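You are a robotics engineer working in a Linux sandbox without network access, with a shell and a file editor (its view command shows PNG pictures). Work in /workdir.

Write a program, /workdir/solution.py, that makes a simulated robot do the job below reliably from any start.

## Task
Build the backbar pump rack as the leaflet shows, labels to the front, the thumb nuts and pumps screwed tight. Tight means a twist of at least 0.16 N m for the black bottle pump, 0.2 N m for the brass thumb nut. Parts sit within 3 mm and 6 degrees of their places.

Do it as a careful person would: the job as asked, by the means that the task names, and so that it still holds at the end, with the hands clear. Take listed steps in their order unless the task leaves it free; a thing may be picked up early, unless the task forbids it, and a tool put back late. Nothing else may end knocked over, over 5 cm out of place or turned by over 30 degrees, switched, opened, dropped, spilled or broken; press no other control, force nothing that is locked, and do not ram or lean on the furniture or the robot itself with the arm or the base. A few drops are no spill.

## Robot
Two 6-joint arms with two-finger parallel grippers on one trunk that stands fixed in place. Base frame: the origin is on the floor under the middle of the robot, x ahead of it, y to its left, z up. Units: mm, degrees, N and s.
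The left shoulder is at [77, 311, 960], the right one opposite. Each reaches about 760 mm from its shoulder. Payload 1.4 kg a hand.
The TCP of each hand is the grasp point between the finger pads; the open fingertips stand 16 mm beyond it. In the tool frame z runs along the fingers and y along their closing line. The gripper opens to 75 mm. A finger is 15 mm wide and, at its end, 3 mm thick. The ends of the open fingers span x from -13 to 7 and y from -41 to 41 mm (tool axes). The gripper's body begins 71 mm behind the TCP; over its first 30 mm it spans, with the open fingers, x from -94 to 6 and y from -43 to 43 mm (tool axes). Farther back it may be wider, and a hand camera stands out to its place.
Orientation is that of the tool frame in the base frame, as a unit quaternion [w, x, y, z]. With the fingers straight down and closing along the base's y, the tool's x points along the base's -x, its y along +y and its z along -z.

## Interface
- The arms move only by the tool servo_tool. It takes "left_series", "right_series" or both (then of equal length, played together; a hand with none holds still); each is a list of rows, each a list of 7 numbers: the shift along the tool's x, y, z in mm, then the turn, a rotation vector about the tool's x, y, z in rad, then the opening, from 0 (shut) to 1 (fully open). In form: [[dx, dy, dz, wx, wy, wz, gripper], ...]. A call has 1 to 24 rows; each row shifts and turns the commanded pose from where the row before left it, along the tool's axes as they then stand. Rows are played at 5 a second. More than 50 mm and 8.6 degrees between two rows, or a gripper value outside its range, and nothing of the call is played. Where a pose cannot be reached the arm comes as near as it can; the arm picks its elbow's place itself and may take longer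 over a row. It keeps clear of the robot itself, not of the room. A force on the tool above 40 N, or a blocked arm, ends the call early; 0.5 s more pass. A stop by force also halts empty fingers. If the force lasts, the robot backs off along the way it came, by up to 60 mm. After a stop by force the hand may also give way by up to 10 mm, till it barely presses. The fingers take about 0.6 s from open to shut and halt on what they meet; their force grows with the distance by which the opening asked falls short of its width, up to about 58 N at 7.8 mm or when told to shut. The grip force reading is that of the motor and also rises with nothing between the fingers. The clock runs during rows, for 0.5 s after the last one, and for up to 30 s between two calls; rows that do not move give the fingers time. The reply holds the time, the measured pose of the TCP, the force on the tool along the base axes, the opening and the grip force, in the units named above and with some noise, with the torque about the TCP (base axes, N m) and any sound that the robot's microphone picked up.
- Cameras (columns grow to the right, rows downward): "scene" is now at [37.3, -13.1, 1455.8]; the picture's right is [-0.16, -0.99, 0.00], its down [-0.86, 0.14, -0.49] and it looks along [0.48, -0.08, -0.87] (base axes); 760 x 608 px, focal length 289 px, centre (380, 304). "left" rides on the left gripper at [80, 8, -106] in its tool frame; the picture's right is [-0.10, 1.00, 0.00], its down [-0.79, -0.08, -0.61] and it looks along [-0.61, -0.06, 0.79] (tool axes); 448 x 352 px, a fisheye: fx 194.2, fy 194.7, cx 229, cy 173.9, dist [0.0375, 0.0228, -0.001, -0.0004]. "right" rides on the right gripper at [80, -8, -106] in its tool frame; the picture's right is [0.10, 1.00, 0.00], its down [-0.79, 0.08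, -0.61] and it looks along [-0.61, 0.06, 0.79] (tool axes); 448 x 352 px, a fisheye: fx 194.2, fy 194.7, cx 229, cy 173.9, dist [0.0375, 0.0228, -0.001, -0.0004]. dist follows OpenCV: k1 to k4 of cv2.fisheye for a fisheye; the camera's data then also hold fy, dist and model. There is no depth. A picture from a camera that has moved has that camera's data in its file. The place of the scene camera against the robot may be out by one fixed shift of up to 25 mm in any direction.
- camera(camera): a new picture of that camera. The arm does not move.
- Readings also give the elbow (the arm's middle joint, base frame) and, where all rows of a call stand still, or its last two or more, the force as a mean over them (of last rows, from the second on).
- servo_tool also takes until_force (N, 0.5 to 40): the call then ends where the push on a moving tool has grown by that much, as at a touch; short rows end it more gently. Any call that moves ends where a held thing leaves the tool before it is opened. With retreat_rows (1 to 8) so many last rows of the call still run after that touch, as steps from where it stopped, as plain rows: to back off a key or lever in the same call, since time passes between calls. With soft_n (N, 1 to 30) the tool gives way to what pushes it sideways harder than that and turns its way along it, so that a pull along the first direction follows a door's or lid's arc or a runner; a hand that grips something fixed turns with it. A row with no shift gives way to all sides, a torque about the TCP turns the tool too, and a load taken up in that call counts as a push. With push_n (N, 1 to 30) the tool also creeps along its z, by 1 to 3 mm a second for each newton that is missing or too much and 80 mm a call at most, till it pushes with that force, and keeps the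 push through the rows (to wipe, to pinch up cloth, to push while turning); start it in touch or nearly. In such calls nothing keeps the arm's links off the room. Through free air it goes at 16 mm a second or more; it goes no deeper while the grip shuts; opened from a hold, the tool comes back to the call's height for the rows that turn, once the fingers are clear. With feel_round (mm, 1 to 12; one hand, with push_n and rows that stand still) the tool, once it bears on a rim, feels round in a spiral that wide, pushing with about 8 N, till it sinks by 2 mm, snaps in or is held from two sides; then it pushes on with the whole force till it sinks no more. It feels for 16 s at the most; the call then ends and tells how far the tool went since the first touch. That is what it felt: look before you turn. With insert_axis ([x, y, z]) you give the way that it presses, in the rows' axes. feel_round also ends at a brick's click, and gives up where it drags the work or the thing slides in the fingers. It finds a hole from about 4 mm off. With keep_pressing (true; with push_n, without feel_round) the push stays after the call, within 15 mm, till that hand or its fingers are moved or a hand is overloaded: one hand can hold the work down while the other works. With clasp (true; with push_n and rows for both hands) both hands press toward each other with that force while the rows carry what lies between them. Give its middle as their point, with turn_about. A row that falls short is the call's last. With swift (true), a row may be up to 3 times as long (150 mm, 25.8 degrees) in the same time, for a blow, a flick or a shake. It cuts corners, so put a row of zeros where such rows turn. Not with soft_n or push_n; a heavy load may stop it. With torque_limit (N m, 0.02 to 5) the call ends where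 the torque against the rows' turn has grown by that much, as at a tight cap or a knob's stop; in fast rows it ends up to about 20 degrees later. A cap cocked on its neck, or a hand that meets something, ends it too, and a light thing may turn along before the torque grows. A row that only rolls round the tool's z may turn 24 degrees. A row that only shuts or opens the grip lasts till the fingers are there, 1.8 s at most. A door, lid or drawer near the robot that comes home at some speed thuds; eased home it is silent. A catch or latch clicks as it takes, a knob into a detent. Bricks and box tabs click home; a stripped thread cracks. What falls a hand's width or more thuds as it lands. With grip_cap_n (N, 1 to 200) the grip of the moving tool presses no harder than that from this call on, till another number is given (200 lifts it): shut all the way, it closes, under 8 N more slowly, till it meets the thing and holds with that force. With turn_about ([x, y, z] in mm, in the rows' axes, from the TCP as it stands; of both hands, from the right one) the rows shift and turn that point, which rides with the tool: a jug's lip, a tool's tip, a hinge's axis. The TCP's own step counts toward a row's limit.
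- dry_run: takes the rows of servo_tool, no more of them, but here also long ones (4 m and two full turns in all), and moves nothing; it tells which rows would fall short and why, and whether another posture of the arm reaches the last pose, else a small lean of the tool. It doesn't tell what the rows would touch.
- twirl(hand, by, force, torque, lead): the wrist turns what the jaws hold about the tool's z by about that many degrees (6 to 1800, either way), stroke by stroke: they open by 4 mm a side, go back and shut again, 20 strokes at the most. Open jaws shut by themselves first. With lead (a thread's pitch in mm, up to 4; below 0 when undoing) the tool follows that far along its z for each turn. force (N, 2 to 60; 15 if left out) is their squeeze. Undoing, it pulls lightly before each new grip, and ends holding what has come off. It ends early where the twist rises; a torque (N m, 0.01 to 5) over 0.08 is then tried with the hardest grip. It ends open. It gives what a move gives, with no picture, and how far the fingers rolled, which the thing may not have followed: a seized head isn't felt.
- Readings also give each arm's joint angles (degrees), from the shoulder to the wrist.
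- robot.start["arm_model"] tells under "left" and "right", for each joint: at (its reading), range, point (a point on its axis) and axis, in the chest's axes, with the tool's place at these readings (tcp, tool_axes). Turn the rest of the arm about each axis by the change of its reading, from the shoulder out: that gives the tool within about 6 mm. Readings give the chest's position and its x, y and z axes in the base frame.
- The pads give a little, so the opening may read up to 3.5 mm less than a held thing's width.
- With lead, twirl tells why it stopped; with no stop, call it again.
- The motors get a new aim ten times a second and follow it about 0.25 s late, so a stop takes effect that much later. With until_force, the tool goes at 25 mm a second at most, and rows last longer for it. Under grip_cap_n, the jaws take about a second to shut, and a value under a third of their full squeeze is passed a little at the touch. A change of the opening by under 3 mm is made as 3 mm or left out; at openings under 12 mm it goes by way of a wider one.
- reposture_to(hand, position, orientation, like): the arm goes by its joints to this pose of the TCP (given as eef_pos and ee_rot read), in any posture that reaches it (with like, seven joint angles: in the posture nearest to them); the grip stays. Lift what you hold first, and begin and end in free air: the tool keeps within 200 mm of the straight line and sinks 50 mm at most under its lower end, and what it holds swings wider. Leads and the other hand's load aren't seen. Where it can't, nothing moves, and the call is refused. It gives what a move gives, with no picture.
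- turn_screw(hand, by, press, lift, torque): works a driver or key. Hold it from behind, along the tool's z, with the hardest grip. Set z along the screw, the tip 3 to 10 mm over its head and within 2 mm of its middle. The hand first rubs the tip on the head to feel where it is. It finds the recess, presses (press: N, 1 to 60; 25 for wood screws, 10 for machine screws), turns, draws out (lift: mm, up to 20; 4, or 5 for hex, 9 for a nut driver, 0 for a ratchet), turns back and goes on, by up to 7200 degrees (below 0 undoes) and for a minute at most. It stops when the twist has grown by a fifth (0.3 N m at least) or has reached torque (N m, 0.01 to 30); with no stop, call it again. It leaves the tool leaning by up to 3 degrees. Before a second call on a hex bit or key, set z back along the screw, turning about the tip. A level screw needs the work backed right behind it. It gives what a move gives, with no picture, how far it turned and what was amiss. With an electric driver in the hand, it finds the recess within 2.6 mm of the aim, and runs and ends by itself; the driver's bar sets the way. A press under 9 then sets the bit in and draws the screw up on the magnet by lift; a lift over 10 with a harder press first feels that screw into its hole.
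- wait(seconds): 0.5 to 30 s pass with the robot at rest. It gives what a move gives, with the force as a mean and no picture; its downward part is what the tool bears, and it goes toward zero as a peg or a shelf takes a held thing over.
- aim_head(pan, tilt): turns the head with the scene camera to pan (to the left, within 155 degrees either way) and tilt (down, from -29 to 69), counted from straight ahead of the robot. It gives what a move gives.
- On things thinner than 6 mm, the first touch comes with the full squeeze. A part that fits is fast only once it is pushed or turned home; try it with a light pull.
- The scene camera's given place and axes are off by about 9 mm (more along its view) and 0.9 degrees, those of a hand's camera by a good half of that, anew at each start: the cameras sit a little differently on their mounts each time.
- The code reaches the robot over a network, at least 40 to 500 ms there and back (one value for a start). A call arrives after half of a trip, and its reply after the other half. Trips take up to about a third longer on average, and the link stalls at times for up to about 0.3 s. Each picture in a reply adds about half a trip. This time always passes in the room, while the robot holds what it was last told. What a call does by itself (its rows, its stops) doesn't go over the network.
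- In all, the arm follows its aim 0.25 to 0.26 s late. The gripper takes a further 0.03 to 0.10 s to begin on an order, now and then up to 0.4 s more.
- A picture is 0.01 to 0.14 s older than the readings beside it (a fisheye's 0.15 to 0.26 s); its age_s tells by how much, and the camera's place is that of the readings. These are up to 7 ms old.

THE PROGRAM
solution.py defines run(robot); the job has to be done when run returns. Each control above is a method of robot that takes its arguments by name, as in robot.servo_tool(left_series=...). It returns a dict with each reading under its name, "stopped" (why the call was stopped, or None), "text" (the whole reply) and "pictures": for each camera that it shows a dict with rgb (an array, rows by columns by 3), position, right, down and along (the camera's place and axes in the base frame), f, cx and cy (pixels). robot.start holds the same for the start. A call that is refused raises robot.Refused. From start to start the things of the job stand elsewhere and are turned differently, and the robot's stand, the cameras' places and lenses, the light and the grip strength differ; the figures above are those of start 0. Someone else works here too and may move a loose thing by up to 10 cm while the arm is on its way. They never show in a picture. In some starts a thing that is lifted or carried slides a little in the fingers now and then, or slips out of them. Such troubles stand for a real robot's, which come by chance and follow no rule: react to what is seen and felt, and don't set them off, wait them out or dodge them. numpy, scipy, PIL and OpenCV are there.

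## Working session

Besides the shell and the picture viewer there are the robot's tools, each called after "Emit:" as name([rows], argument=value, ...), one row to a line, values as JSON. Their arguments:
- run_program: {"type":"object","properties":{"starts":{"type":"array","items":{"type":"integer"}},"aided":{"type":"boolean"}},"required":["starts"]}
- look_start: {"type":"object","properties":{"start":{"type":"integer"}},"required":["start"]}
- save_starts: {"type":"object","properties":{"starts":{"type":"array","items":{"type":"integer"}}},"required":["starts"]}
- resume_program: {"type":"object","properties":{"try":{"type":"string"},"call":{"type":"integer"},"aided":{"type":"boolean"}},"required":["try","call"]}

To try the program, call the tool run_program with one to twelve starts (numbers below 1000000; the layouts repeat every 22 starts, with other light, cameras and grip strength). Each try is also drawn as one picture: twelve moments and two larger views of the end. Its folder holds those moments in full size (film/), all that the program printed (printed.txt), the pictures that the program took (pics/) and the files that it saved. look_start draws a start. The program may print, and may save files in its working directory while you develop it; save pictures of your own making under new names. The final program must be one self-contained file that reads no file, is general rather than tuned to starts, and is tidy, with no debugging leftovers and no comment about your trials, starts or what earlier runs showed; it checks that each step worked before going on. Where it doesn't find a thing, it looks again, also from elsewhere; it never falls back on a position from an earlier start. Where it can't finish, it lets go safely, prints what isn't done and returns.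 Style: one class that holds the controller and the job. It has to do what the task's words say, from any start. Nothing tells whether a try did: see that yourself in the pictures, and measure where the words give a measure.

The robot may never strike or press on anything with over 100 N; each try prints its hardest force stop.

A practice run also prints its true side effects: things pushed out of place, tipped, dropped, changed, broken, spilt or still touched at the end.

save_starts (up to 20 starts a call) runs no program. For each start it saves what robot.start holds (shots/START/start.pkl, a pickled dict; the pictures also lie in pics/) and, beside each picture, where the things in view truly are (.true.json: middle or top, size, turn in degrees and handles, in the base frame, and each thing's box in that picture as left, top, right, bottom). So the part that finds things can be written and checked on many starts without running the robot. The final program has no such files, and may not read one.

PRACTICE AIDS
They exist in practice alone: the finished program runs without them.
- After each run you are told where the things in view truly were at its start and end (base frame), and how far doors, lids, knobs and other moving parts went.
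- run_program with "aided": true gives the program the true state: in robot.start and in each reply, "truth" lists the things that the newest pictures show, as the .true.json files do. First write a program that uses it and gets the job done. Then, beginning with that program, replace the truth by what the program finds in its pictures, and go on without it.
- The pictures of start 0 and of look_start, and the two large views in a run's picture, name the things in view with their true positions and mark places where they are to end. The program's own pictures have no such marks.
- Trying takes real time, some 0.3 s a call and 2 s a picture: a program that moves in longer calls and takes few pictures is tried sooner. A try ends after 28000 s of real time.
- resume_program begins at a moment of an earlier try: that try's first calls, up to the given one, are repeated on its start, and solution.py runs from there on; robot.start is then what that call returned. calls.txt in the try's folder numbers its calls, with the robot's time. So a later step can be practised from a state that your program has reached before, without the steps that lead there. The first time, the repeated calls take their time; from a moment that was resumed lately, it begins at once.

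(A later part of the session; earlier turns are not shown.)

```bash
cd /workdir && cat src/10_geometry.py src/20_camera.py src/30_shapes.py
```

```text
"""Builds the backbar pump rack with two soft arms.

The arms are calibrated from their own cameras, every part is located by fitting
its shape to the pictures, and every step is looked at again before the next.
Lengths are in mm and angles in degrees.
"""
import copy
import functools
import itertools

import cv2
import numpy as np
from scipy import ndimage, sparse
from scipy.spatial import ConvexHull
from scipy.spatial.transform import Rotation

# ------------------------------------------------------------------ poses

X, Y, Z = np.eye(3)


def unit(v):
    v = np.asarray(v, float)
    return v / (np.linalg.norm(v, axis=-1, keepdims=True) + 1e-12)


def wrap(angle, period=360):
    return (angle + period / 2) % period - period / 2


def shift(x=0.0, y=0.0, z=0.0):
    x, y, z = np.broadcast_arrays(x, y, z)
    pose = np.tile(np.eye(4), x.shape + (1, 1))
    pose[..., 0, 3], pose[..., 1, 3], pose[..., 2, 3] = x, y, z
    return pose


def turn(axis, angle):
    """Pose turned about the axis 0, 1 or 2; angle may be an array."""
    angle = np.radians(angle)
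    pose = np.tile(np.eye(4), np.shape(angle) + (1, 1))
    i, j = (axis + 1) % 3, (axis + 2) % 3
    pose[..., i, i] = pose[..., j, j] = np.cos(angle)
    pose[..., j, i], pose[..., i, j] = np.sin(angle), -np.sin(angle)
    return pose


def flat_pose(x, y, z, yaw=0.0):
    return shift(x, y, z) @ turn(2, yaw)


def inverse(pose):
    return np.linalg.inv(pose)


def apply(pose, points):
    return np.asarray(points, float) @ np.swapaxes(pose[..., :3, :3], -1, -2) + (
        pose[..., None, :3, 3] if np.ndim(points) > 1 else pose[..., :3, 3])


def from_twist(twist):
    pose = shift(*twist[:3])
    pose[:3, :3] = Rotation.from_rotvec(twist[3:], degrees=True).as_matrix()
    return pose


def to_twist(pose):
    return np.r_[pose[:3, 3], Rotation.from_matrix(pose[:3, :3]).as_rotvec(degrees=True)]


def yaw_of(pose):
    return np.degrees(np.arctan2(pose[1, 0], pose[0, 0]))


def lean_of(pose):
    return np.degrees(np.arccos(np.clip(pose[2, 2], -1, 1)))


def between(start, end, step, swing):
    """Poses along the straight way from start to end, without start."""
    twist = to_twist(inverse(start) @ end)
    count = int(np.ceil(max(np.linalg.norm(twist[:3]) / step, np.linalg.norm(twist[3:]) / swing, 1e-6)))
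    return np.array([start @ from_twist(twist * (i + 1) / count) for i in range(count)])


def pointing(azimuth, tilt):
    """Tool with a level closing line, its fingers tilted from straight down toward azimuth."""
    return turn(2, azimuth) @ turn(1, 180 - np.asarray(tilt, float))


# ------------------------------------------------------------------ arms

SIDE = {"left": 1, "right": -1}
JOINT_MIN = np.array([-148.0, -88, 2, -88, 2, -118])
JOINT_MAX = np.array([173.0, 118, 175, 88, 178, 118])
UPPER_ARM, FOREARM, WRIST, FLANGE = 264.0, (245.0, 60.0), 74.0, (166.3, -44.0)
FRICTION = np.array([0.28, 0.85, 0.65, 0.6, 0.5, 0.43])  # how far a joint trails its command
OPEN = 75.0
BACKLASH = np.array([0.12, 0.06, 0.03, 0.03, 0.08, 0.05])
FLEX = np.array([0.0, 0.045, 0.1, 0.4, 0.5, 0.3])  # degrees per N m
ERROR_SPREAD = np.r_[0.8, 0.4, 0.5, 2, 2, 3.5,  # the joints' zeros
                     0.6, 0.6, 0.6, 0.35, 0.35, 0.35,  # the camera's seat
                     7, 4, 4, 0.3, 0.6, 0.1]  # the shoulder's seat


def shoulder(hand):
    return np.array([60.0, 300.0 * SIDE[hand], 960.0])


def links(hand, joints):
    """Frames of the six joints and of the tool."""
    side, q = SIDE[hand], np.moveaxis(np.asarray(joints, float), -1, 0)
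    steps = (shift(*shoulder(hand)) @ turn(2, -side * q[0]),
             shift(20) @ turn(1, q[1]),
             shift(z=UPPER_ARM) @ turn(1, q[2] - 90),
             shift(FOREARM[0], 0, FOREARM[1]) @ turn(1, q[3]),
             shift(WRIST) @ turn(2, side * (q[4] - 90)),
             turn(0, -side * q[5]),
             shift(FLANGE[0], 0, FLANGE[1]) @ turn(1, 90))
    return list(itertools.accumulate(steps, np.matmul))


def forward(hand, joints):
    return links(hand, joints)[-1]


def solve_arm(hand, pose):
    """Joint angles for tool poses, and what is to spare of reach and joint ranges."""
    side, fore = SIDE[hand], np.hypot(*FOREARM)
    wrist = pose[..., :3, 3] - FLANGE[0] * pose[..., :3, 2] + FLANGE[1] * pose[..., :3, 0] - shoulder(hand)
    azimuth = np.degrees(np.arctan2(wrist[..., 1], wrist[..., 0]))
    local = turn(2, -azimuth) @ pose
    pitch = wrap(np.degrees(np.arctan2(-local[..., 2, 2], local[..., 0, 2])) - 90) + 90
    yaw = np.degrees(np.arcsin(np.clip(local[..., 1, 2], -1, 1)))
    out = np.hypot(wrist[..., 0], wrist[..., 1]) - 20 - WRIST * np.cos(np.radians(pitch))
    up = wrist[..., 2] + WRIST * np.sin(np.radians(pitch))
    span = np.hypot(out, up)

    def corner(a, b, c):
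        return np.degrees(np.arccos(np.clip((a * a + b * b - c * c) / (2 * a * b), -1, 1)))

    lift = np.degrees(np.arctan2(out, up)) - corner(UPPER_ARM, span, fore)
    elbow = 180 - corner(UPPER_ARM, fore, span) + np.degrees(np.arctan2(FOREARM[1], FOREARM[0]))
    rest = turn(2, -yaw) @ turn(1, -pitch) @ local
    roll = -side * np.degrees(np.arctan2(rest[..., 2, 1], rest[..., 1, 1]))
    joints = np.stack([-side * azimuth, lift, elbow, pitch - lift - elbow + 90, 90 + side * yaw, roll], -1)
    in_range = np.minimum(joints - JOINT_MIN, JOINT_MAX - joints).min(-1)
    return joints, np.minimum(UPPER_ARM + fore - span, 2 * in_range)


def jacobian(hand, joints, point):
    """Shift of a point that rides with the tool, and the tool's turn, per degree of each joint."""
    side, frames = SIDE[hand], links(hand, joints)
    axes = np.array([f[:3, :3] @ a for f, a in zip(frames, (-side * Z, Y, Y, Y, side * Z, -side * X))])
    arms = point - np.array([f[:3, 3] for f in frames[:6]])
    return np.r_[np.radians(np.cross(axes, arms).T), axes.T]


def sag(hand, joints):
    """How far the links bend under their own weight, joint by joint."""
    frames = links(hand, joints)
    masses = ((1.15, frames[2][:3, 3], 2), (0.9, frames[3][:3, 3], 3), (0.9, apply(frames[6], [-40, 0, -120]), 6))
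    torque = sum(-9.81e-3 * kg * np.degrees(jacobian(hand, joints, at)[2]) * (np.arange(6) < carried_by)
                 for kg, at, carried_by in masses)
    return FLEX * torque


# ------------------------------------------------------------------ cameras

class View:
    """A picture with its lens and the pose of its camera."""

    def __init__(self, picture, hand=None):
        self.rgb, self.hand = np.ascontiguousarray(picture["rgb"], np.uint8), hand
        self.focal = np.array([picture["f"], picture.get("fy", picture["f"])])
        self.centre = np.array([picture["cx"], picture["cy"]])
        self.fisheye = picture.get("dist")
        left, _, right = np.linalg.svd(np.array([picture["right"], picture["down"], picture["along"]], float).T)
        self.pose = shift(*picture["position"])
        self.pose[:3, :3] = left @ right
        self.joints = self.opening = self.mount = None

    @property
    def blind(self):
        """The solids of the camera's own gripper."""
        if self.mount is None:
            return np.zeros((0, 10, 4))
        return Part("gripper", gripper_shape(round(self.opening)), self.pose @ inverse(self.mount)).planes(1.2)

    def _stretch(self, angle):
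        return 1 + sum(k * angle ** (2 * i + 2) for i, k in enumerate(self.fisheye))

    def lens(self, points):
        """Pixels of points given in the camera's frame."""
        if self.fisheye is None:
            scale = 1 / np.maximum(points[..., 2], 1e-3)
        else:
            radius = np.hypot(points[..., 0], points[..., 1]) + 1e-9
            angle = np.arctan2(radius, points[..., 2])
            scale = angle * self._stretch(np.minimum(angle, 1.6)) / radius
        return points[..., :2] * scale[..., None] * self.focal + self.centre

    def project(self, points):
        return self.lens((np.asarray(points, float) - self.pose[:3, 3]) @ self.pose[:3, :3])

    def bearings(self, pixels):
        """Unit rays through pixels, in the camera's frame."""
        plane = (np.asarray(pixels, float) - self.centre) / self.focal
        radius = np.linalg.norm(plane, axis=-1, keepdims=True) + 1e-9
        angle = np.arctan(radius)
        if self.fisheye is not None:
            for _ in range(10):
                angle = radius / self._stretch(angle)
        return np.concatenate([plane * np.sin(angle) / radius, np.cos(angle)], -1)

    def on_level(self, pixels, height):
        rays = self.bearings(pixels) @ self.pose[:3, :3].T
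        return self.pose[:3, 3] + rays * (height - self.pose[2, 3]) / np.minimum(rays[..., 2:], -1e-3)

    def inside(self, pixels, border=3):
        height, width = self.rgb.shape[:2]
        ok = np.all((pixels >= border) & (pixels <= [width - 1 - border, height - 1 - border]), -1)
        if self.fisheye is not None:
            ok &= np.linalg.norm(pixels - self.centre, axis=-1) < LENS_CIRCLE - border
        return ok

    def open_sight(self, known=()):
        """1 where the picture shows the room, 0 where it shows known parts, the camera's own gripper or nothing."""
        height, width = self.rgb.shape[:2]
        pixels = np.stack(np.meshgrid(np.arange(2, width, 4), np.arange(2, height, 4)), -1).reshape(-1, 2)
        clear = self.inside(pixels) & ~hidden(apply(self.pose, 500 * self.bearings(pixels)), self.pose[:3, 3], self.blind)
        clear = cv2.resize(clear.reshape(height // 4, -1).astype(np.float32), (width, height), interpolation=cv2.INTER_NEAREST)
        for part in known:
            for points in part.shape.wires:
                local = apply(inverse(self.pose) @ part.pose, points)
                if local[:, 2].min() > 0:
                    cv2.fillConvexPoly(clear, cv2.convexHull(np.rint(self.lens(local).clip(-2000, 2000)).astype(np.int32)), 0)
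        return clear


LENS_CIRCLE = 226


def find_features(view, mask):
    sift = cv2.SIFT_create(1200, contrastThreshold=0.015, enable_precise_upscale=True)
    points, codes = sift.detectAndCompute(cv2.cvtColor(view.rgb, cv2.COLOR_RGB2GRAY), mask.astype(np.uint8))
    if codes is None:
        return np.zeros((0, 2)), np.zeros((0, 128), np.float32)
    pixels = np.array([p.pt for p in points])
    first = np.unique(pixels.round(2), axis=0, return_index=True)[1]
    return pixels[first], np.sqrt(codes[first] / codes[first].sum(1, keepdims=True))


def match_features(first, second):
    """Index pairs of features that are each other's clear best."""
    if min(len(first), len(second)) < 2:
        return np.zeros((0, 2), int)
    gap = np.sqrt(np.maximum(2 - 2 * first @ second.T, 0))
    best, two = gap.argmin(1), np.partition(gap, 1, axis=1)
    clear = (two[:, 0] < 0.78 * two[:, 1]) & (gap.argmin(0)[best] == np.arange(len(best)))
    return np.c_[np.flatnonzero(clear), best[clear]]


def landmarks(views, pixels, matches, tolerance):
    """Chains matches into points in space; gives the points and rows of view, point, pixel."""
    first = np.r_[0, np.cumsum([len(p) for p in pixels])]
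    owner = np.repeat(np.arange(len(views)), np.diff(first))
    rays = np.concatenate([v.bearings(p) @ v.pose[:3, :3].T for v, p in zip(views, pixels)])
    eyes = np.array([v.pose[:3, 3] for v in views])[owner]
    a, b = np.concatenate([m + first[[i, j]] for (i, j), m in matches.items()]).T
    meet = np.abs(np.sum(unit(np.cross(eyes[b] - eyes[a], rays[a])) * rays[b], 1)) < tolerance
    graph = sparse.coo_matrix((np.ones(meet.sum()), (a[meet], b[meet])), (len(rays),) * 2)
    count, chain = sparse.csgraph.connected_components(graph, directed=False)
    across = np.eye(3) - rays[:, :, None] * rays[:, None]
    normal, pull = np.tile(1e-9 * np.eye(3), (count, 1, 1)), np.zeros((count, 3, 1))
    np.add.at(normal, chain, across)
    np.add.at(pull, chain, across @ eyes[:, :, None])
    points = np.linalg.solve(normal, pull)[..., 0]
    depth = np.sum((points[chain] - eyes) * rays, 1)
    miss = np.linalg.norm(np.cross(points[chain] - eyes, rays), axis=1)
    size = np.bincount(chain)
    good = size >= 3
    good &= np.bincount(np.unique(np.c_[chain, owner], axis=0)[:, 0]) == size
    good[chain[(depth < 60) | (depth > 8000) | (miss > 1.2 * tolerance * depth)]] = False
    used = good[chain]
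    return points[good], owner[used], (np.cumsum(good) - 1)[chain[used]], np.concatenate(pixels)[used]


def reduce_bundle(views, points, seen_in, seen_point, seen_at):
    """Normal equations for steps of the cameras, and a function that lets the points follow them."""
    poses = np.array([v.pose for v in views])[seen_in]
    local = np.einsum("nji,nj->ni", poses[:, :3, :3], points[seen_point] - poses[:, :3, 3])
    nudged = local[:, None] + np.r_[np.zeros((1, 3)), 0.01 * np.eye(3)]
    pixels = np.zeros((len(local), 4, 2))
    for i, view in enumerate(views):
        pixels[seen_in == i] = view.lens(nudged[seen_in == i])
    miss = seen_at - pixels[:, 0]
    error = np.linalg.norm(miss, axis=1)
    weight = 1 / (0.35 * np.hypot(1, error / max(0.4, 2 * np.median(error))))
    slope = (pixels[:, 1:] - pixels[:, :1]).transpose(0, 2, 1) / 0.01 * weight[:, None, None]
    miss = (miss * weight[:, None]).ravel()

    def blocks(values, column, columns):
        size = (2 * len(values), values.shape[2] * columns)
        return sparse.bsr_matrix((values, column, np.arange(len(values) + 1)), size).tocsr()

    by_camera = blocks(np.concatenate([-slope, np.radians(np.cross(slope, local[:, None]))], 2), seen_in, len(views))
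    slope = slope @ poses[:, :3, :3].transpose(0, 2, 1)
    by_point = blocks(slope, seen_point, len(points))
    own = np.zeros((len(points), 3, 3))
    np.add.at(own, seen_point, slope.transpose(0, 2, 1) @ slope)
    own += 1e-5 * np.trace(own, axis1=1, axis2=2)[:, None, None] * np.eye(3)
    own = sparse.bsr_matrix((np.linalg.inv(own), np.arange(len(points)), np.arange(len(points) + 1))).tocsr()
    mixed, pull = by_camera.T @ by_point, by_point.T @ miss

    def follow(step):
        move = (own @ (pull - mixed.T @ step)).reshape(-1, 3)
        limit = 0.4 * np.linalg.norm(points - poses[:, :3, 3].mean(0), axis=1, keepdims=True)
        return points + move * np.minimum(1, limit / (np.linalg.norm(move, axis=1, keepdims=True) + 1e-9))

    normal = (by_camera.T @ by_camera - mixed @ own @ mixed.T).toarray()
    return normal, by_camera.T @ miss - mixed @ (own @ pull), follow, np.median(error)


# ------------------------------------------------------------------ shapes

PRINTED = -1e-6  # in place of a radius: the edge of something printed on its first face


class Shape:
    """Convex solids for hiding and bumping, and samples along the edges for fitting.

    A sample is a point, its edge's direction, the two faces that meet there and the edge's radius.
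    """

    def __init__(self, colour=None):
        self.colour, self.samples, self.wires = colour, np.zeros((0, 13)), []
        self.solids, self.bounds, self.skin = np.zeros((0, 10, 4)), np.zeros((0, 2, 3)), np.zeros((0, 3))

    @staticmethod
    def count(length):
        return int(np.ceil(1.3 * np.sqrt(length)))

    def solid(self, corners):
        corners = np.array(corners, float)
        planes = np.unique(ConvexHull(corners).equations.round(4) * [1, 1, 1, -1] + 0.0, axis=0)
        self.solids = np.r_[self.solids, np.resize(planes, (1, 10, 4))]
        self.bounds = np.r_[self.bounds, [[corners.min(0), corners.max(0)]]]
        touches = np.abs(corners @ planes[:, :3].T - planes[:, 3]) < 0.1
        lines = [np.linspace(corners[a], corners[b], 2 + int(np.linalg.norm(corners[a] - corners[b]) / 8))[1:-1]
                 for a, b in np.argwhere(np.triu(touches.astype(int) @ touches.T, 1) >= 2)]
        self.wires.append(np.concatenate([corners] + lines))
        self.skin = np.concatenate(self.wires)
        return self

    def block(self, *spans):
        return self.solid(list(itertools.product(*spans)))

    def prism(self, x, y, zs, radius):
        ring = apply(turn(2, np.arange(8) * 45.0 + 22.5), 1.04 * radius * X)
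        return self.solid(np.r_[ring + [x, y, zs[0]], ring + [x, y, zs[1]]])

    def edge(self, points, direction, face, other, radius=0.0):
        columns = np.broadcast_arrays(points, direction, face, other)
        self.samples = np.r_[self.samples, np.c_[np.hstack(columns), np.full(len(points), radius)]]
        return self

    def line(self, start, end, face, other, radius=0.0):
        start, end = np.asarray(start, float), np.asarray(end, float)
        count = self.count(np.linalg.norm(end - start))
        points = start + (np.arange(count)[:, None] + 0.5) / count * (end - start)
        return self.edge(points, unit(end - start), face, other, radius)

    def outline(self, *spans, radius=0.0, corner=0.0, sense=1, axes=(0, 1, 2), ends=(0, 1)):
        """Edges of a box; radius rounds them all, corner the upright ones; sense -1 makes it a recess."""
        spans = np.array(spans, float)
        for axis in axes:
            i, j = (axis + 1) % 3, (axis + 2) % 3
            rounding, short = (max(radius, corner), radius) if axis == 2 else (radius, max(radius, corner))
            for a, b in itertools.product((0, 1), repeat=2):
                if axis == 2 or (a if i == 2 else b) in ends:
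                    faces = np.eye(3)[[i, j]] * [[2 * a - 1], [2 * b - 1]]
                    middle = spans[[i, j], [a, b]] @ np.abs(faces) - rounding * faces.sum(0)
                    start, end = middle + np.outer(spans[axis] + [short, -short], np.eye(3)[axis])
                    self.line(start, end, *(faces * [sense, sense, 1]), rounding)
        return self

    def box(self, *spans, **rounding):
        return self.block(*spans).outline(*spans, **rounding)

    def recess(self, xs, ys, top):
        return self.outline(xs, ys, (top, top), sense=-1, axes=(0, 1), ends=(1,))

    def rim(self, x, y, z, radius, face=1, sense=1):
        out = apply(turn(2, np.linspace(0, 360, 2 * self.count(6 * radius), endpoint=False)), X)
        return self.edge([x, y, z] + radius * out, np.cross(Z, out), face * Z, sense * out)

    def rod(self, x, y, zs, radius, rims=(0, 1)):
        for way in (1, -1):
            self.line(*[[x, y, z] for z in zs[::way]], 0 * Z, 0 * Z, radius)
        for end in rims:
            self.rim(x, y, zs[end], radius, 2 * end - 1)
        return self.prism(x, y, zs, radius)


class Part:
    """A thing with a shape and a pose."""

    def __init__(self, name, shape, pose):
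        self.name, self.shape, self.pose = name, shape, pose

    def planes(self, grown=0.0):
        planes = self.shape.solids.copy()
        planes[..., :3] = planes[..., :3] @ self.pose[:3, :3].T
        planes[..., 3] += planes[..., :3] @ self.pose[:3, 3] + grown
        return planes


def about(middle, size):
    return middle - size / 2, middle + size / 2


# The parts' frames lie under their middles, with the axes of the rack when they are in place:
# x to the back, y to the left, z up.
COLOURS = ("purple", "orange", "green")
PITCH, POST_Y = 72.0, 123.0
POCKET_X, PAN_X, SLOT_X = 42.3, -23.0, -66.3
BASE_TOP, BLOCK_TOP, RAIL_TOP, POST_TOP, STUD_TOP = 6.9, 28.2, 18.8, 108.1, 122.0
NECK_TOP, PLATE, TUBE, COLLAR_SEAT = 122.6, 4.6, 96.0, 117.5
STAND_TOP, STAND_PITCH, REST_TOP, HOLDER_FLOOR = 103.0, 75.0, 14.0, 5.0
LEAFLET_LEAN, TABLE_SKIN = 30.0, 4.2


def rack_shape():
    shape = Shape("grey").box((-75, 75), (-135, 135), (0, BASE_TOP))
    shape.box(about(POCKET_X, 60.4), about(0, 208.2), (BASE_TOP, BLOCK_TOP))
    shape.box(about(SLOT_X + 0.2, 16.2), about(0, 207.8), (BASE_TOP, RAIL_TOP))
    for y in (-PITCH, 0, PITCH):
        shape.recess(about(POCKET_X, 49.5), about(y, 49.5), BLOCK_TOP)
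        shape.recess(about(SLOT_X, 6.4), about(y, 51.3), RAIL_TOP)
    for side in (-1, 1):
        shape.rod(POCKET_X, side * POST_Y, (BASE_TOP, POST_TOP), 7, rims=(1,))
        shape.rod(POCKET_X, side * POST_Y, (POST_TOP, STUD_TOP), 2.3, rims=(1,))
        for x, y in ((28.6, 85), (-28.6, 85), (0, 104.1)):
            shape.prism(PAN_X + x, side * y, (BASE_TOP, 15.7), 2.5)
    return shape


def bottle_shape(colour):
    shape = Shape(colour).box(about(0, 46.4), about(0, 46.4), (0, 96.9), radius=3.5)
    for side in (-1, 1):
        corners = [(side * 23.4, y, z) for y, z in ((-18, 33.5), (18, 33.5), (18, 83.8), (-18, 83.8))]
        for start, end, inward in zip(corners, corners[1:] + corners[:1], (Z, -Y, -Z, Y)):
            shape.line(start, end, side * X, inward, PRINTED)
    return shape.rod(0, 0, (99.3, NECK_TOP), 11.3, rims=(1,)).rim(0, 0, NECK_TOP, 9.6, sense=-1)


def keeper_shape():
    shape = Shape("grey").box(about(0, 40), about(0, 270), (0, PLATE))
    for y, radius in ((-POST_Y, 3.4), (-PITCH, 13.2), (0, 13.2), (PITCH, 13.2), (POST_Y, 3.4)):
        shape.rim(0, y, PLATE, radius, sense=-1)
    return shape


def pump_shape():
    shape = Shape("black").rod(0, 0, (0, 17.8), 16).rod(0, 0, (19.5, 24.2), 9, rims=(1,))
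    shape.rod(0, 0, (24.2, 33.4), 4.5, rims=()).rod(0, 0, (33.4, 42), 11.3)
    return shape.box((-27.7, -11), about(0, 7.6), (35.3, 41.6), radius=1).prism(0, 0, (-TUBE, 0), 2)


def pan_shape():
    shape = Shape("black").outline(about(0, 48.6), about(0, 199), (0, 15.6), radius=1, corner=3)
    for side in (-1, 1):
        shape.block(about(side * 23, 2.6), about(0, 199), (0, 15.6))
        shape.block(about(0, 48.6), about(side * 98.2, 2.6), (0, 15.6))
    return shape.block(about(0, 46), about(0, 196), (0, 2))


def grate_shape():
    shape = Shape("grey").outline(about(0, 39.8), about(0, 187.6), (10.1, 10.1), axes=(0, 1), ends=(1,))
    return shape.block(about(0, 39.8), about(0, 187.6), (0, 10.1)).rod(0, 0, (10.1, 24.7), 6.2)


def stand_shape():
    shape = Shape("wood").box(about(0, 226), about(0, 46), (STAND_TOP - 5, STAND_TOP))
    for side in (-1, 1):
        shape.block(about(side * 110, 6), about(0, 46), (0, STAND_TOP - 5))
    return shape


def leaflet_shape():
    shape, tip = Shape("white").outline((0, 0), about(0, 421), (3, 306), axes=(1, 2)), turn(1, LEAFLET_LEAN)
    shape.samples[:, :12] = (shape.samples[:, :12].reshape(-1, 3) @ tip[:3, :3].T).reshape(-1, 12)
    return shape.solid([(x, y, z) for x, z in ((0, 0), (153, 265), (160, 265), (160, 0)) for y in (-210, 210)])


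SHAPES = {"rack": rack_shape(), "keeper": keeper_shape(), "pump": pump_shape(), "pan": pan_shape(),
          "grate": grate_shape(), "stand": stand_shape(), "leaflet": leaflet_shape(),
          "nut": Shape("brass").rod(0, 0, (5, 13), 12.9).rod(0, 0, (0, 5), 7, rims=(0,)).rim(0, 0, 13, 3.05, sense=-1),
          "holder": Shape("wood").box(about(0, 32), about(0, 224), (0, 16)),
          "rest": Shape("wood").block(about(0, 44), about(0, 212), (0, REST_TOP - 0.5)),
          **{f"{colour} bottle": bottle_shape(colour) for colour in COLOURS},
          **{f"{colour} tag": Shape(colour).box(about(0, 4.6), about(0, 49.6), (0, 36)) for colour in COLOURS}}
TABLE = Part("table", Shape().block((-260, 380), about(0, 900), (-40, TABLE_SKIN)), np.eye(4))


@functools.lru_cache(maxsize=200)
def gripper_shape(opening, margin=0.0):
    """Fingers, body, wrist and camera in the tool's frame; all but the fingers are grown by margin."""
    shape = Shape("black")
    sections = ((16, -4, 7, 2.5), (-12, -26, 7.5, 7), (-68, -78, 8, 29))  # z, least and most x, thickness
    for side in (-1, 1):
        for pair in (sections[:2], sections[1:]):
            shape.solid([(x, side * (opening / 2 + y), z) for z, *xs, thick in pair for x in xs for y in (0, thick)])
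    grown = np.array([-margin, margin])
    shape.block(*(np.array([(-94, 6), (-46, 46), (-100, -65)]) + grown))
    shape.block(*(np.array([(-75, -13), (-31, 31), (-220, -100)]) + grown))
    if margin:
        shape.block(*(np.array([(-13, 78), (-14, 14), (-130, -116)]) + grown))
        cube = list(itertools.product(*(np.array([(-12, 12), (-20, 20), (-12, 12)]) + grown)))
        shape.solid(apply(shift(87, 0, -116) @ turn(1, -37.6), cube))
    return shape


def finger_outline():
    """The silhouette of the open fingers and the wrist, as the hand's own camera sees it."""
    shape = Shape("black")
    outer = np.array([(7.15, 39.6, 14), (7.35, 44.2, -12.75), (8, 58.8, -49.7)])
    inner = np.array([(-4.85, 37.1, 13), (-16.5, 37.3, 0.95), (-51.6, 39.35, -40)])
    for side in (-1, 1):
        for corners, facing in ((outer, side), (inner, -side)):
            for start, end in zip(corners, corners[1:]):
                shape.line(start * [1, side, 1], end * [1, side, 1], X, facing * Y)
        shape.line((7.15, side * 37.5, 13.8), (7.15, side * 38.5, 13.8), X, Z)
        shape.line(*[(-43.1, 0, z) for z in (-95, -125)[::side]], 0 * Z, 0 * Z, 28.2)
    return shape


def depth_in(points, planes):
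    """The least distance of points from solids; it is negative inside one."""
    if not len(points) or not len(planes):
        return np.inf
    flat = planes.transpose(1, 0, 2).reshape(-1, 4).astype(np.float32)
    return float((flat[:, :3] @ points.T.astype(np.float32) - flat[:, 3:]).reshape(10, -1).max(0).min())


def clearance(moving, poses, obstacles, enough=25.0, floor=True):
    """For each pose of the tool, the gap between parts that ride with it and the table or the obstacles."""
    skin = np.concatenate([apply(p.pose, p.shape.skin) for p in moving])
    planes = np.concatenate([p.planes() for p in moving])
    others = np.concatenate([apply(p.pose, p.shape.skin) for p in obstacles])
    solids = np.concatenate([p.planes() for p in obstacles])
    middle = np.concatenate([apply(p.pose, p.shape.bounds.mean(1)) for p in obstacles])
    half = np.concatenate([np.ptp(p.shape.bounds, axis=1) / 2 @ np.abs(p.pose[:3, :3]).T for p in obstacles]) + enough
    low, high, gaps = skin.min(0) - enough, skin.max(0) + enough, []
    for pose in poses:
        points, local = apply(pose, skin), apply(inverse(pose), others)
        near = np.all((middle + half > points.min(0)) & (middle - half < points.max(0)), 1)
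        top = (middle + half)[near, 2].max(initial=0)
        gaps.append(min(enough, points[:, 2].min() if floor else enough, depth_in(points[points[:, 2] < top], solids[near]),
                        depth_in(local[np.all((local > low) & (local < high), 1)], planes)))
    return np.array(gaps)
```

```bash
cd /workdir && cat src/40_fitting.py src/45_grips.py
```

```text
# ------------------------------------------------------------------ fitting shapes to pictures

BLOOM = 0.58  # pixels by which a bright face eats into a black one


def ramp(value, start, end):
    return np.clip((value - start) / (end - start), 0, 1)


def likeness(rgb, colour):
    """How well pixels go with a colour, from 0 to 1."""
    red, green, blue = np.moveaxis(np.log(rgb.astype(np.float32) + 6), -1, 0)
    warm, cool = red - green, blue - green
    if colour == "purple":
        return ramp(cool, -0.05, 0.25) * ramp(warm, 0.08, 0.22)
    if colour == "green":
        return ramp(warm, 0.0, -0.25) * ramp(cool, -0.1, -0.25)
    if colour == "orange":
        return ramp(warm - cool, 0.72, 1.0) * ramp(warm, 0.27, 0.35)
    if colour == "brass":
        return np.maximum(ramp(cool + 1.5 * warm, -0.1, -0.3) * ramp(warm, -0.15, -0.05), 0.5 * ramp(green, 5.4, 5.5))
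    if colour == "wood":
        return ramp(warm - cool, 0.25, 0.45)
    grey = ramp(np.hypot(warm, cool), 0.3, 0.17)
    if colour == "black":
        return ramp(green, 4.9, 4.4) * np.maximum(grey, ramp(green, 4.1, 3.6))
    return grey * (ramp(green, 4.3, 4.9) if colour == "white" else ramp(green, 3.7, 4.2))


def hidden(points, eye, planes, own=False):
    """Whether solids lie between points and the eye; own solids don't hide what lies in them."""
    if not len(planes) or not len(points):
        return np.zeros(len(points), bool)
    flat = planes.reshape(-1, 4).astype(np.float32)
    outside = points.astype(np.float32) @ flat[:, :3].T - flat[:, 3]
    rate = unit(eye - points).astype(np.float32) @ flat[:, :3].T
    meet = (-outside / np.where(np.abs(rate) < 1e-6, 1e-6, rate)).reshape(len(points), *planes.shape[:2])
    entering = (rate <= -1e-6).reshape(meet.shape)
    enter, leave = np.where(entering, meet, -1e6).max(2), np.where(entering, 1e6, meet).min(2)
    distance = np.linalg.norm(eye - points, axis=1, keepdims=True)
    return np.any((enter < leave) & ((enter if own else leave) > 0.8) & (enter < distance) & (leave < distance), 1)


def contour(part, view, blockers):
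    """The part's edges that the view should show: points, pixels, outward pixel normals, pixels per mm."""
    samples, eye = part.shape.samples, view.pose[:3, 3]
    direction, face, other = (samples[:, i:i + 3] @ part.pose[:3, :3].T for i in (3, 6, 9))
    axis, radius = apply(part.pose, samples[:, :3]), samples[:, 12]
    out = unit(np.cross(direction, eye - axis))
    out *= np.where(np.sum(out * (face * (radius[:, None] >= 0) + other), 1, keepdims=True) < 0, -1, 1)
    facing = [np.sum(f * unit(eye - axis - radius[:, None] * f), 1) for f in (face, other)]
    shows = np.select([radius > 0, radius < 0], [facing[0] * facing[1] <= 0, facing[0] > 0.25], np.maximum(*facing) > 0.05)
    slope = np.clip(radius / np.linalg.norm(np.cross(direction, eye - axis), axis=1), 0, 0.9)[:, None]
    toward = unit(eye - axis - direction * np.sum(direction * (eye - axis), 1, keepdims=True))
    points = axis + radius[:, None] * (out * np.sqrt(1 - slope ** 2) + toward * slope)
    pixels = view.project(points)
    index = np.flatnonzero(shows & view.inside(pixels))
    index = index[~hidden(points[index], eye, part.planes(-0.3), own=True)]
    others = [b.planes(-0.3) for b in blockers if b is not part] + [view.blind]
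    index = index[~hidden(points[index], eye, np.concatenate(others))]
    points, pixels = points[index], pixels[index]
    motion = np.stack([view.project(points + 0.05 * e) - pixels for e in np.eye(3)], -1) / 0.05
    along = np.einsum("nij,nj->ni", motion, direction[index])
    normal = unit(along[:, ::-1] * [1, -1])
    gain = np.einsum("ni,nij->nj", normal, motion)
    sign = np.where(np.sum(gain * out[index], 1, keepdims=True) < 0, -1, 1)
    return index, points, pixels, normal * sign, gain * sign


def edge_strength(view, pixels, normal, reach, colour):
    """How much of an edge there is at half-pixel steps across each sample."""
    steps = np.arange(-2 * reach - 4, 2 * reach + 5)[None, :, None] / 2
    across = (pixels[:, None] + steps * normal[:, None]).astype(np.float32)
    along = (normal[:, None, ::-1] * [1, -1]).astype(np.float32)
    rgb = view.rgb.astype(np.float32)
    profile = sum(cv2.remap(rgb, across + k * along, None, cv2.INTER_CUBIC, borderMode=cv2.BORDER_REPLICATE)
                  for k in (-1.1, 0, 1.1)).clip(0) / 3
    slope = 2 * np.sqrt(np.mean(ndimage.gaussian_filter1d(profile, 1.1, axis=1, order=1) ** 2, 2))[:, 4:-4]
    peak = np.ones(slope.shape, bool)
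    peak[:, [0, -1]] = False
    peak[:, 1:-1] = (slope[:, 1:-1] >= slope[:, :-2]) & (slope[:, 1:-1] > slope[:, 2:])
    before, after = np.roll(slope, 1, 1), np.roll(slope, -1, 1)
    place = steps[:, 4:-4, 0] + 0.25 * (before - after) / np.minimum(before + after - 2 * slope, -1e-6)
    light = profile.mean(2) + 1
    place += BLOOM * (light[:, 7:-1] - light[:, 1:-7]) / (light[:, 7:-1] + light[:, 1:-7])
    gate = likeness(profile, colour) if colour else np.ones(light.shape)
    gate = (0.15 + 0.85 * np.maximum(gate[:, 1:-7], gate[:, 2:-6])) * view.inside(across[:, 4:-4])
    return np.where(peak, place, 0), peak * gate * slope ** 2 / (slope ** 2 + 7 ** 2) * (slope > 2.5)


def fit(loose, parts, views, blockers=(), rounds=3):
    """Moves what is loose till the parts' edges lie on those in the views.

    loose lists groups as (parts or views, the frame they move in, spread of that twist).
    Gives for each part the share and the number of its samples that were found, and the twists' doubt.
    """
    spread = np.concatenate([group[2] for group in loose]) + 1e-4
    state, random = np.zeros(len(spread)), np.random.default_rng(0)
    for stage in range(rounds):
        sights = [(part, view, *contour(part, view, list(parts) + list(blockers))) for part in parts for view in views]
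        sights = [s for s in sights if len(s[2])]
        if not sights:
            return np.zeros(len(parts)), np.zeros(len(parts)), spread
        slope = np.concatenate([np.hstack([
            (any(part is m for m in members) - any(view is m for m in members))
            * np.c_[gain @ frame[:3, :3], np.radians(np.cross(points - frame[:3, 3], gain)) @ frame[:3, :3]]
            for members, frame, _ in loose]) for part, view, _, points, _, _, gain in sights])
        width = np.percentile(np.linalg.norm(slope * spread, axis=1), 80) if stage == 0 else 0
        reach = int(np.clip(2.5 * width + 3, 3 if stage > 1 else 5, 40))
        place, strength = map(np.concatenate, zip(*[
            edge_strength(view, pixels, normal, reach, part.shape.colour) for part, view, _, _, pixels, normal, _ in sights]))
        step = search(slope, strength, spread, width, random) if width > 0.8 else np.zeros(len(spread))
        for blur in (1.2, 1.0, 0.8, 0.6, 0.5, 0.5):
            miss = place - (slope @ step)[:, None]
            belief = strength * np.exp(-0.5 * (miss / blur) ** 2)
            best = belief.argmax(1)[:, None]
            weight, miss = (np.take_along_axis(a, best, 1)[:, 0] for a in (belief, miss))
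            normal = slope.T @ (weight[:, None] * slope) + np.diag(spread ** -2)
            step += np.linalg.solve(normal, slope.T @ (weight * miss) - (state + step) / spread ** 2)
        state += step
        for (members, frame, _), twist in zip(loose, step.reshape(-1, 6)):
            for member in members:
                member.pose = frame @ from_twist(twist) @ inverse(frame) @ member.pose
    owner = np.concatenate([np.full(len(s[2]), [p is s[0] for p in parts].index(True)) for s in sights])
    found = np.bincount(owner, (strength * (np.abs(place - (slope @ step)[:, None]) < 0.9)).max(1), len(parts))
    return found / np.maximum(np.bincount(owner, minlength=len(parts)), 1), found, np.sqrt(np.diag(np.linalg.inv(normal)))


def search(slope, strength, spread, width, random):
    """The step that puts most samples on edges, by drawing ever closer round the best so far."""
    rows = random.permutation(len(slope))[:400]
    slope, strength, middle = slope[rows], strength[rows], strength.shape[1] // 2
    steps, scale = random.normal(size=(1500, len(spread))) * spread, 1.0
    while True:
        blur = max(0.7, 0.3 * width * scale)
        table = strength.copy()
        for k in range(1, int(5 * blur)):
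            near = strength[:, k:], strength[:, :-k]
            for into, source in zip((table[:, :-k], table[:, k:]), near):
                np.maximum(into, source * np.exp(-0.125 * (k / blur) ** 2), out=into)
        table[:, [0, -1]] = table.mean(1, keepdims=True)
        column = np.clip(np.rint(2 * steps @ slope.T).astype(int) + middle, 0, 2 * middle)
        score = table[np.arange(len(rows)), column].sum(1) - np.sum((steps / spread) ** 2, 1) * len(rows) / 400
        best = steps[np.argsort(-score)[:25]]
        if width * scale < 0.5:
            return best[0]
        scale *= 0.55
        steps = np.r_[best, np.repeat(best, 24, 0) + random.normal(size=(600, len(spread))) * spread * scale * 0.5]


def tint(points, views, colour, blockers):
    """How well each point goes with a colour, over the views that show it, and how much was seen of it."""
    planes = [b.planes(-0.5) for b in blockers]
    total, weights = np.zeros((2, len(points)))
    for view in views:
        pixels, eye = view.project(points), view.pose[:3, 3]
        seen = np.flatnonzero(view.inside(pixels))
        seen = seen[~hidden(points[seen], eye, np.concatenate(planes + [view.blind]))]
        column, row = np.rint(pixels[seen]).astype(int).T
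        weight = 1e5 / np.sum((points[seen] - eye) ** 2, 1)
        total[seen] += weight * likeness(view.rgb[row, column], colour)
        weights[seen] += weight
    return total / (weights + 0.01), weights


def grid(*axes):
    return np.array(list(itertools.product(*map(np.atleast_1d, axes))), float)


@functools.cache
def template(shape):
    """Points within a shape, and points in a band round it, by which to know it from above."""
    if shape is SHAPES["rack"]:
        along, across = np.linspace(-128, 128, 14), np.linspace(-68, 68, 7)
        return grid(across, along, 8), np.r_[grid(across, (-146, 146), 8), grid((-88, 110), along, 8)]
    if shape is SHAPES["leaflet"]:
        tip, heights = turn(1, LEAFLET_LEAN), (30, 90, 150, 280)
        return (apply(tip, grid(0, np.linspace(-198, 198, 9), heights)),
                apply(tip, np.r_[grid(0, (-224, 224), heights), grid(0, np.linspace(-198, 198, 6), 325)]))
    random = np.random.default_rng(0)
    bounds = shape.bounds[shape.bounds[:, 1, 2] > 1]
    low, high = bounds[:, 0].min(0), bounds[:, 1].max(0)
    flat = high[2] < 30
    points = random.uniform(low - [10, 10, 0], high + [10, 10, 0], (6000, 3))
    points[:, 2] = min(high[2], 12) - 1 if flat else np.clip(np.round(points[:, 2] / 15) * 15, 15, high[2] - 4)
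    outside = (points @ shape.solids[..., :3].transpose(0, 2, 1) - shape.solids[:, None, :, 3]).max(2).min(0)
    within = np.all((points[:, :2] > low[:2]) & (points[:, :2] < high[:2]), 1)
    return points[within if flat else outside < 0][:80], points[~within & (outside > 3)][:80]


def guesses(views, shape, height, known, middle, reach, yaws, count=4, cell=4):
    """The likeliest upright poses of a shape at a height, by its colour in what the known parts leave of the views."""
    inner, outer = (points + height * Z for points in template(shape))
    margin = int(np.linalg.norm(np.r_[inner, outer][:, :2], axis=1).max() / cell) + 2
    size = (2 * np.asarray(reach) / cell).astype(int) + 1
    xs, ys = (middle[i] - reach[i] + cell * np.arange(-margin, size[i] + margin) for i in (0, 1))
    masks = [(likeness(view.rgb, shape.colour), view.open_sight(known)) for view in views]

    @functools.cache
    def level(z):
        cells = np.stack(np.broadcast_arrays(xs[:, None], ys, z), -1).astype(np.float32)
        total, weights = 0.01, 0.1
        for view, (like, clear) in zip(views, masks):
            pixels = view.project(cells).astype(np.float32)
            weight = cv2.remap(clear, pixels, None, cv2.INTER_NEAREST) * 1e5 / np.sum((cells - view.pose[:3, 3]) ** 2, -1)
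            total, weights = total + weight * cv2.remap(like, pixels, None, cv2.INTER_LINEAR), weights + weight
        return (total / weights).astype(np.float32)

    def mean_at(points):
        cells = np.rint(points[:, :2] / cell).astype(int) + margin
        return sum(level(round(z))[i:i + size[0], j:j + size[1]] for (i, j), z in zip(cells, points[:, 2])) / len(points)

    score = np.array([mean_at(apply(turn(2, yaw), inner)) - mean_at(apply(turn(2, yaw), outer)) for yaw in yaws])
    found, apart = [], int(24 / cell)
    for _ in range(count):
        k, i, j = np.unravel_index(score.argmax(), score.shape)
        found.append((score[k, i, j], flat_pose(xs[i + margin], ys[j + margin], height, yaws[k])))
        score[:, max(i - apart, 0):i + apart + 1, max(j - apart, 0):j + apart + 1] = -1
    return found


# ------------------------------------------------------------------ how parts are handled

PAD = np.array([0, 0, 8.0])  # the middle of the fingers' pads; a tilted finger ends about 10 lower
TILTS, ROUND = np.arange(15, 86, 5.0), np.arange(-180, 180, 7.5)


class Handling:
    """The grips for a kind of part, and the heights by which it is taken and put.

    A hold is a point of the part for the middle of the pads, the azimuths of the tool, the part's width
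    there and a penalty. lift takes the part clear of where it lies, depth is the way from the mouth of
    its place to its seat, slack its room in that mouth, and play how much wider than it the fingers open.
    """

    def __init__(self, holds, lift, depth, slack, force, play=16, past=0.0, tail=0.0, torque=None, pitch=None):
        self.lift, self.depth, self.slack, self.force, self.play = lift, depth, slack, force, play
        self.tail, self.torque, self.pitch = tail, torque, pitch
        rows = np.array([(*point, azimuth, tilt, width, penalty)
                         for point, azimuths, width, penalty in holds for azimuth in azimuths for tilt in TILTS])
        x, y, z, azimuth, tilt, self.widths, penalty = rows.T
        self.grips = flat_pose(x, y, z, azimuth) @ shift(past) @ pointing(0, tilt) @ shift(*-PAD)
        self.penalties = penalty + np.abs(tilt - 42) / 15


HANDLING = {
    "bottle": Handling([((0, 0, 112), ROUND, 23, 0)], 30, BLOCK_TOP - BASE_TOP, 1.5, 45, play=22, past=4),
    "keeper": Handling([((0, y, 7.2), (-90, 90), 40, abs(y) / 25) for y in np.arange(-120, 121, 12)],
                       25, BASE_TOP + NECK_TOP - POST_TOP, 1.1, 50),
    "nut": Handling([((0, 0, 12.5), ROUND, 25.5, 0)], 25, STUD_TOP - POST_TOP - PLATE, 1.0, 50, torque=0.38, pitch=1),
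    "pump": Handling([((0, 0, 13.2), ROUND, 32, 0)], TUBE + 12, BASE_TOP + NECK_TOP - COLLAR_SEAT, 1.2, 45,
                     past=2, tail=TUBE, torque=0.3, pitch=3),
    "pan": Handling([((0, side * 98.5, 14.7), (0, 180), 2.5, 3) for side in (-1, 1)]
                    + [((side * 23.2, y, 14.7), (-90, 90), 2.5, abs(y) / 40) for side in (-1, 1) for y in (-60, -30, 0, 30, 60)]
                    + [((0, y, 14.7), (-90, 90), 49, abs(y) / 40 - 2) for y in (-70, -40, 0, 40, 70)], 25, 9, 1.7, 40, play=9),
    "grate": Handling([((0, 0, 22.5), ROUND, 12.4, 0)], 25, 13.6, 1.7, 40),
    "tag": Handling([((0, 0, 27), (0,), 50, 0), ((0, 0, 27), (-90, 90), 5, 0)], 25, RAIL_TOP - BASE_TOP, 0.8, 25, play=12),
}


def kind_of(name):
    return next(kind for kind in HANDLING if kind in name)


JITTER = (0.25, 0.25, 0.25, 0.05, 0.05, 0.05)  # how far one picture's camera may be from where it is reckoned


def copy_of(part):
    return Part(part.name, part.shape, part.pose)


def landing_spots(slack):
    """Where to try a part, ahead of and beside the middle of its place, the likeliest first.

    The camera judges distance worst, and a part that is pressed on a rim slides ahead by itself.
    """
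    spots = grid(1.5 * np.arange(-3, 4), 0.9 * np.arange(-2, 3)) * max(slack, 1)
    spots = spots[np.argsort(np.linalg.norm(spots / [2.2, 1], axis=1) + 0.01 * spots[:, 0])]
    return np.r_[spots[:1], spots[:5], spots[:21]] - [max(0, 2.2 - 1.2 * slack), 0]


def assembly_steps():
    """For each step of the leaflet: the like parts that will do, the part that takes one, and its seats on that."""
    either_way, any_way = turn(2, np.array([0, 180])), turn(2, np.arange(0, 360, 30))
    row = list(zip(COLOURS, (PITCH, 0, -PITCH)))
    rolled = np.concatenate([shift(POCKET_X, 0, POST_TOP + roll / 4) @ turn(1, -roll) @ either_way for roll in (0, 6, 12)])
    return [*(([f"{colour} bottle"], "rack", shift(POCKET_X, y, BASE_TOP) @ either_way) for colour, y in row),
            (["keeper"], "rack", rolled),
            *((["nut 1", "nut 2"], "rack", shift(POCKET_X, y, POST_TOP + PLATE) @ any_way) for y in (POST_Y, -POST_Y)),
            *((["pump 1", "pump 2", "pump 3"], f"{COLOURS[i]} bottle", shift(z=COLLAR_SEAT - BASE_TOP) @ any_way) for i in (1, 2, 0)),
            (["pan"], "rack", shift(PAN_X, 0, BASE_TOP) @ either_way),
            (["grate"], "pan", shift(z=2) @ either_way),
            *(([f"{colour} tag"], "rack", shift(SLOT_X, y, BASE_TOP)[None]) for colour, y in row)]
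```

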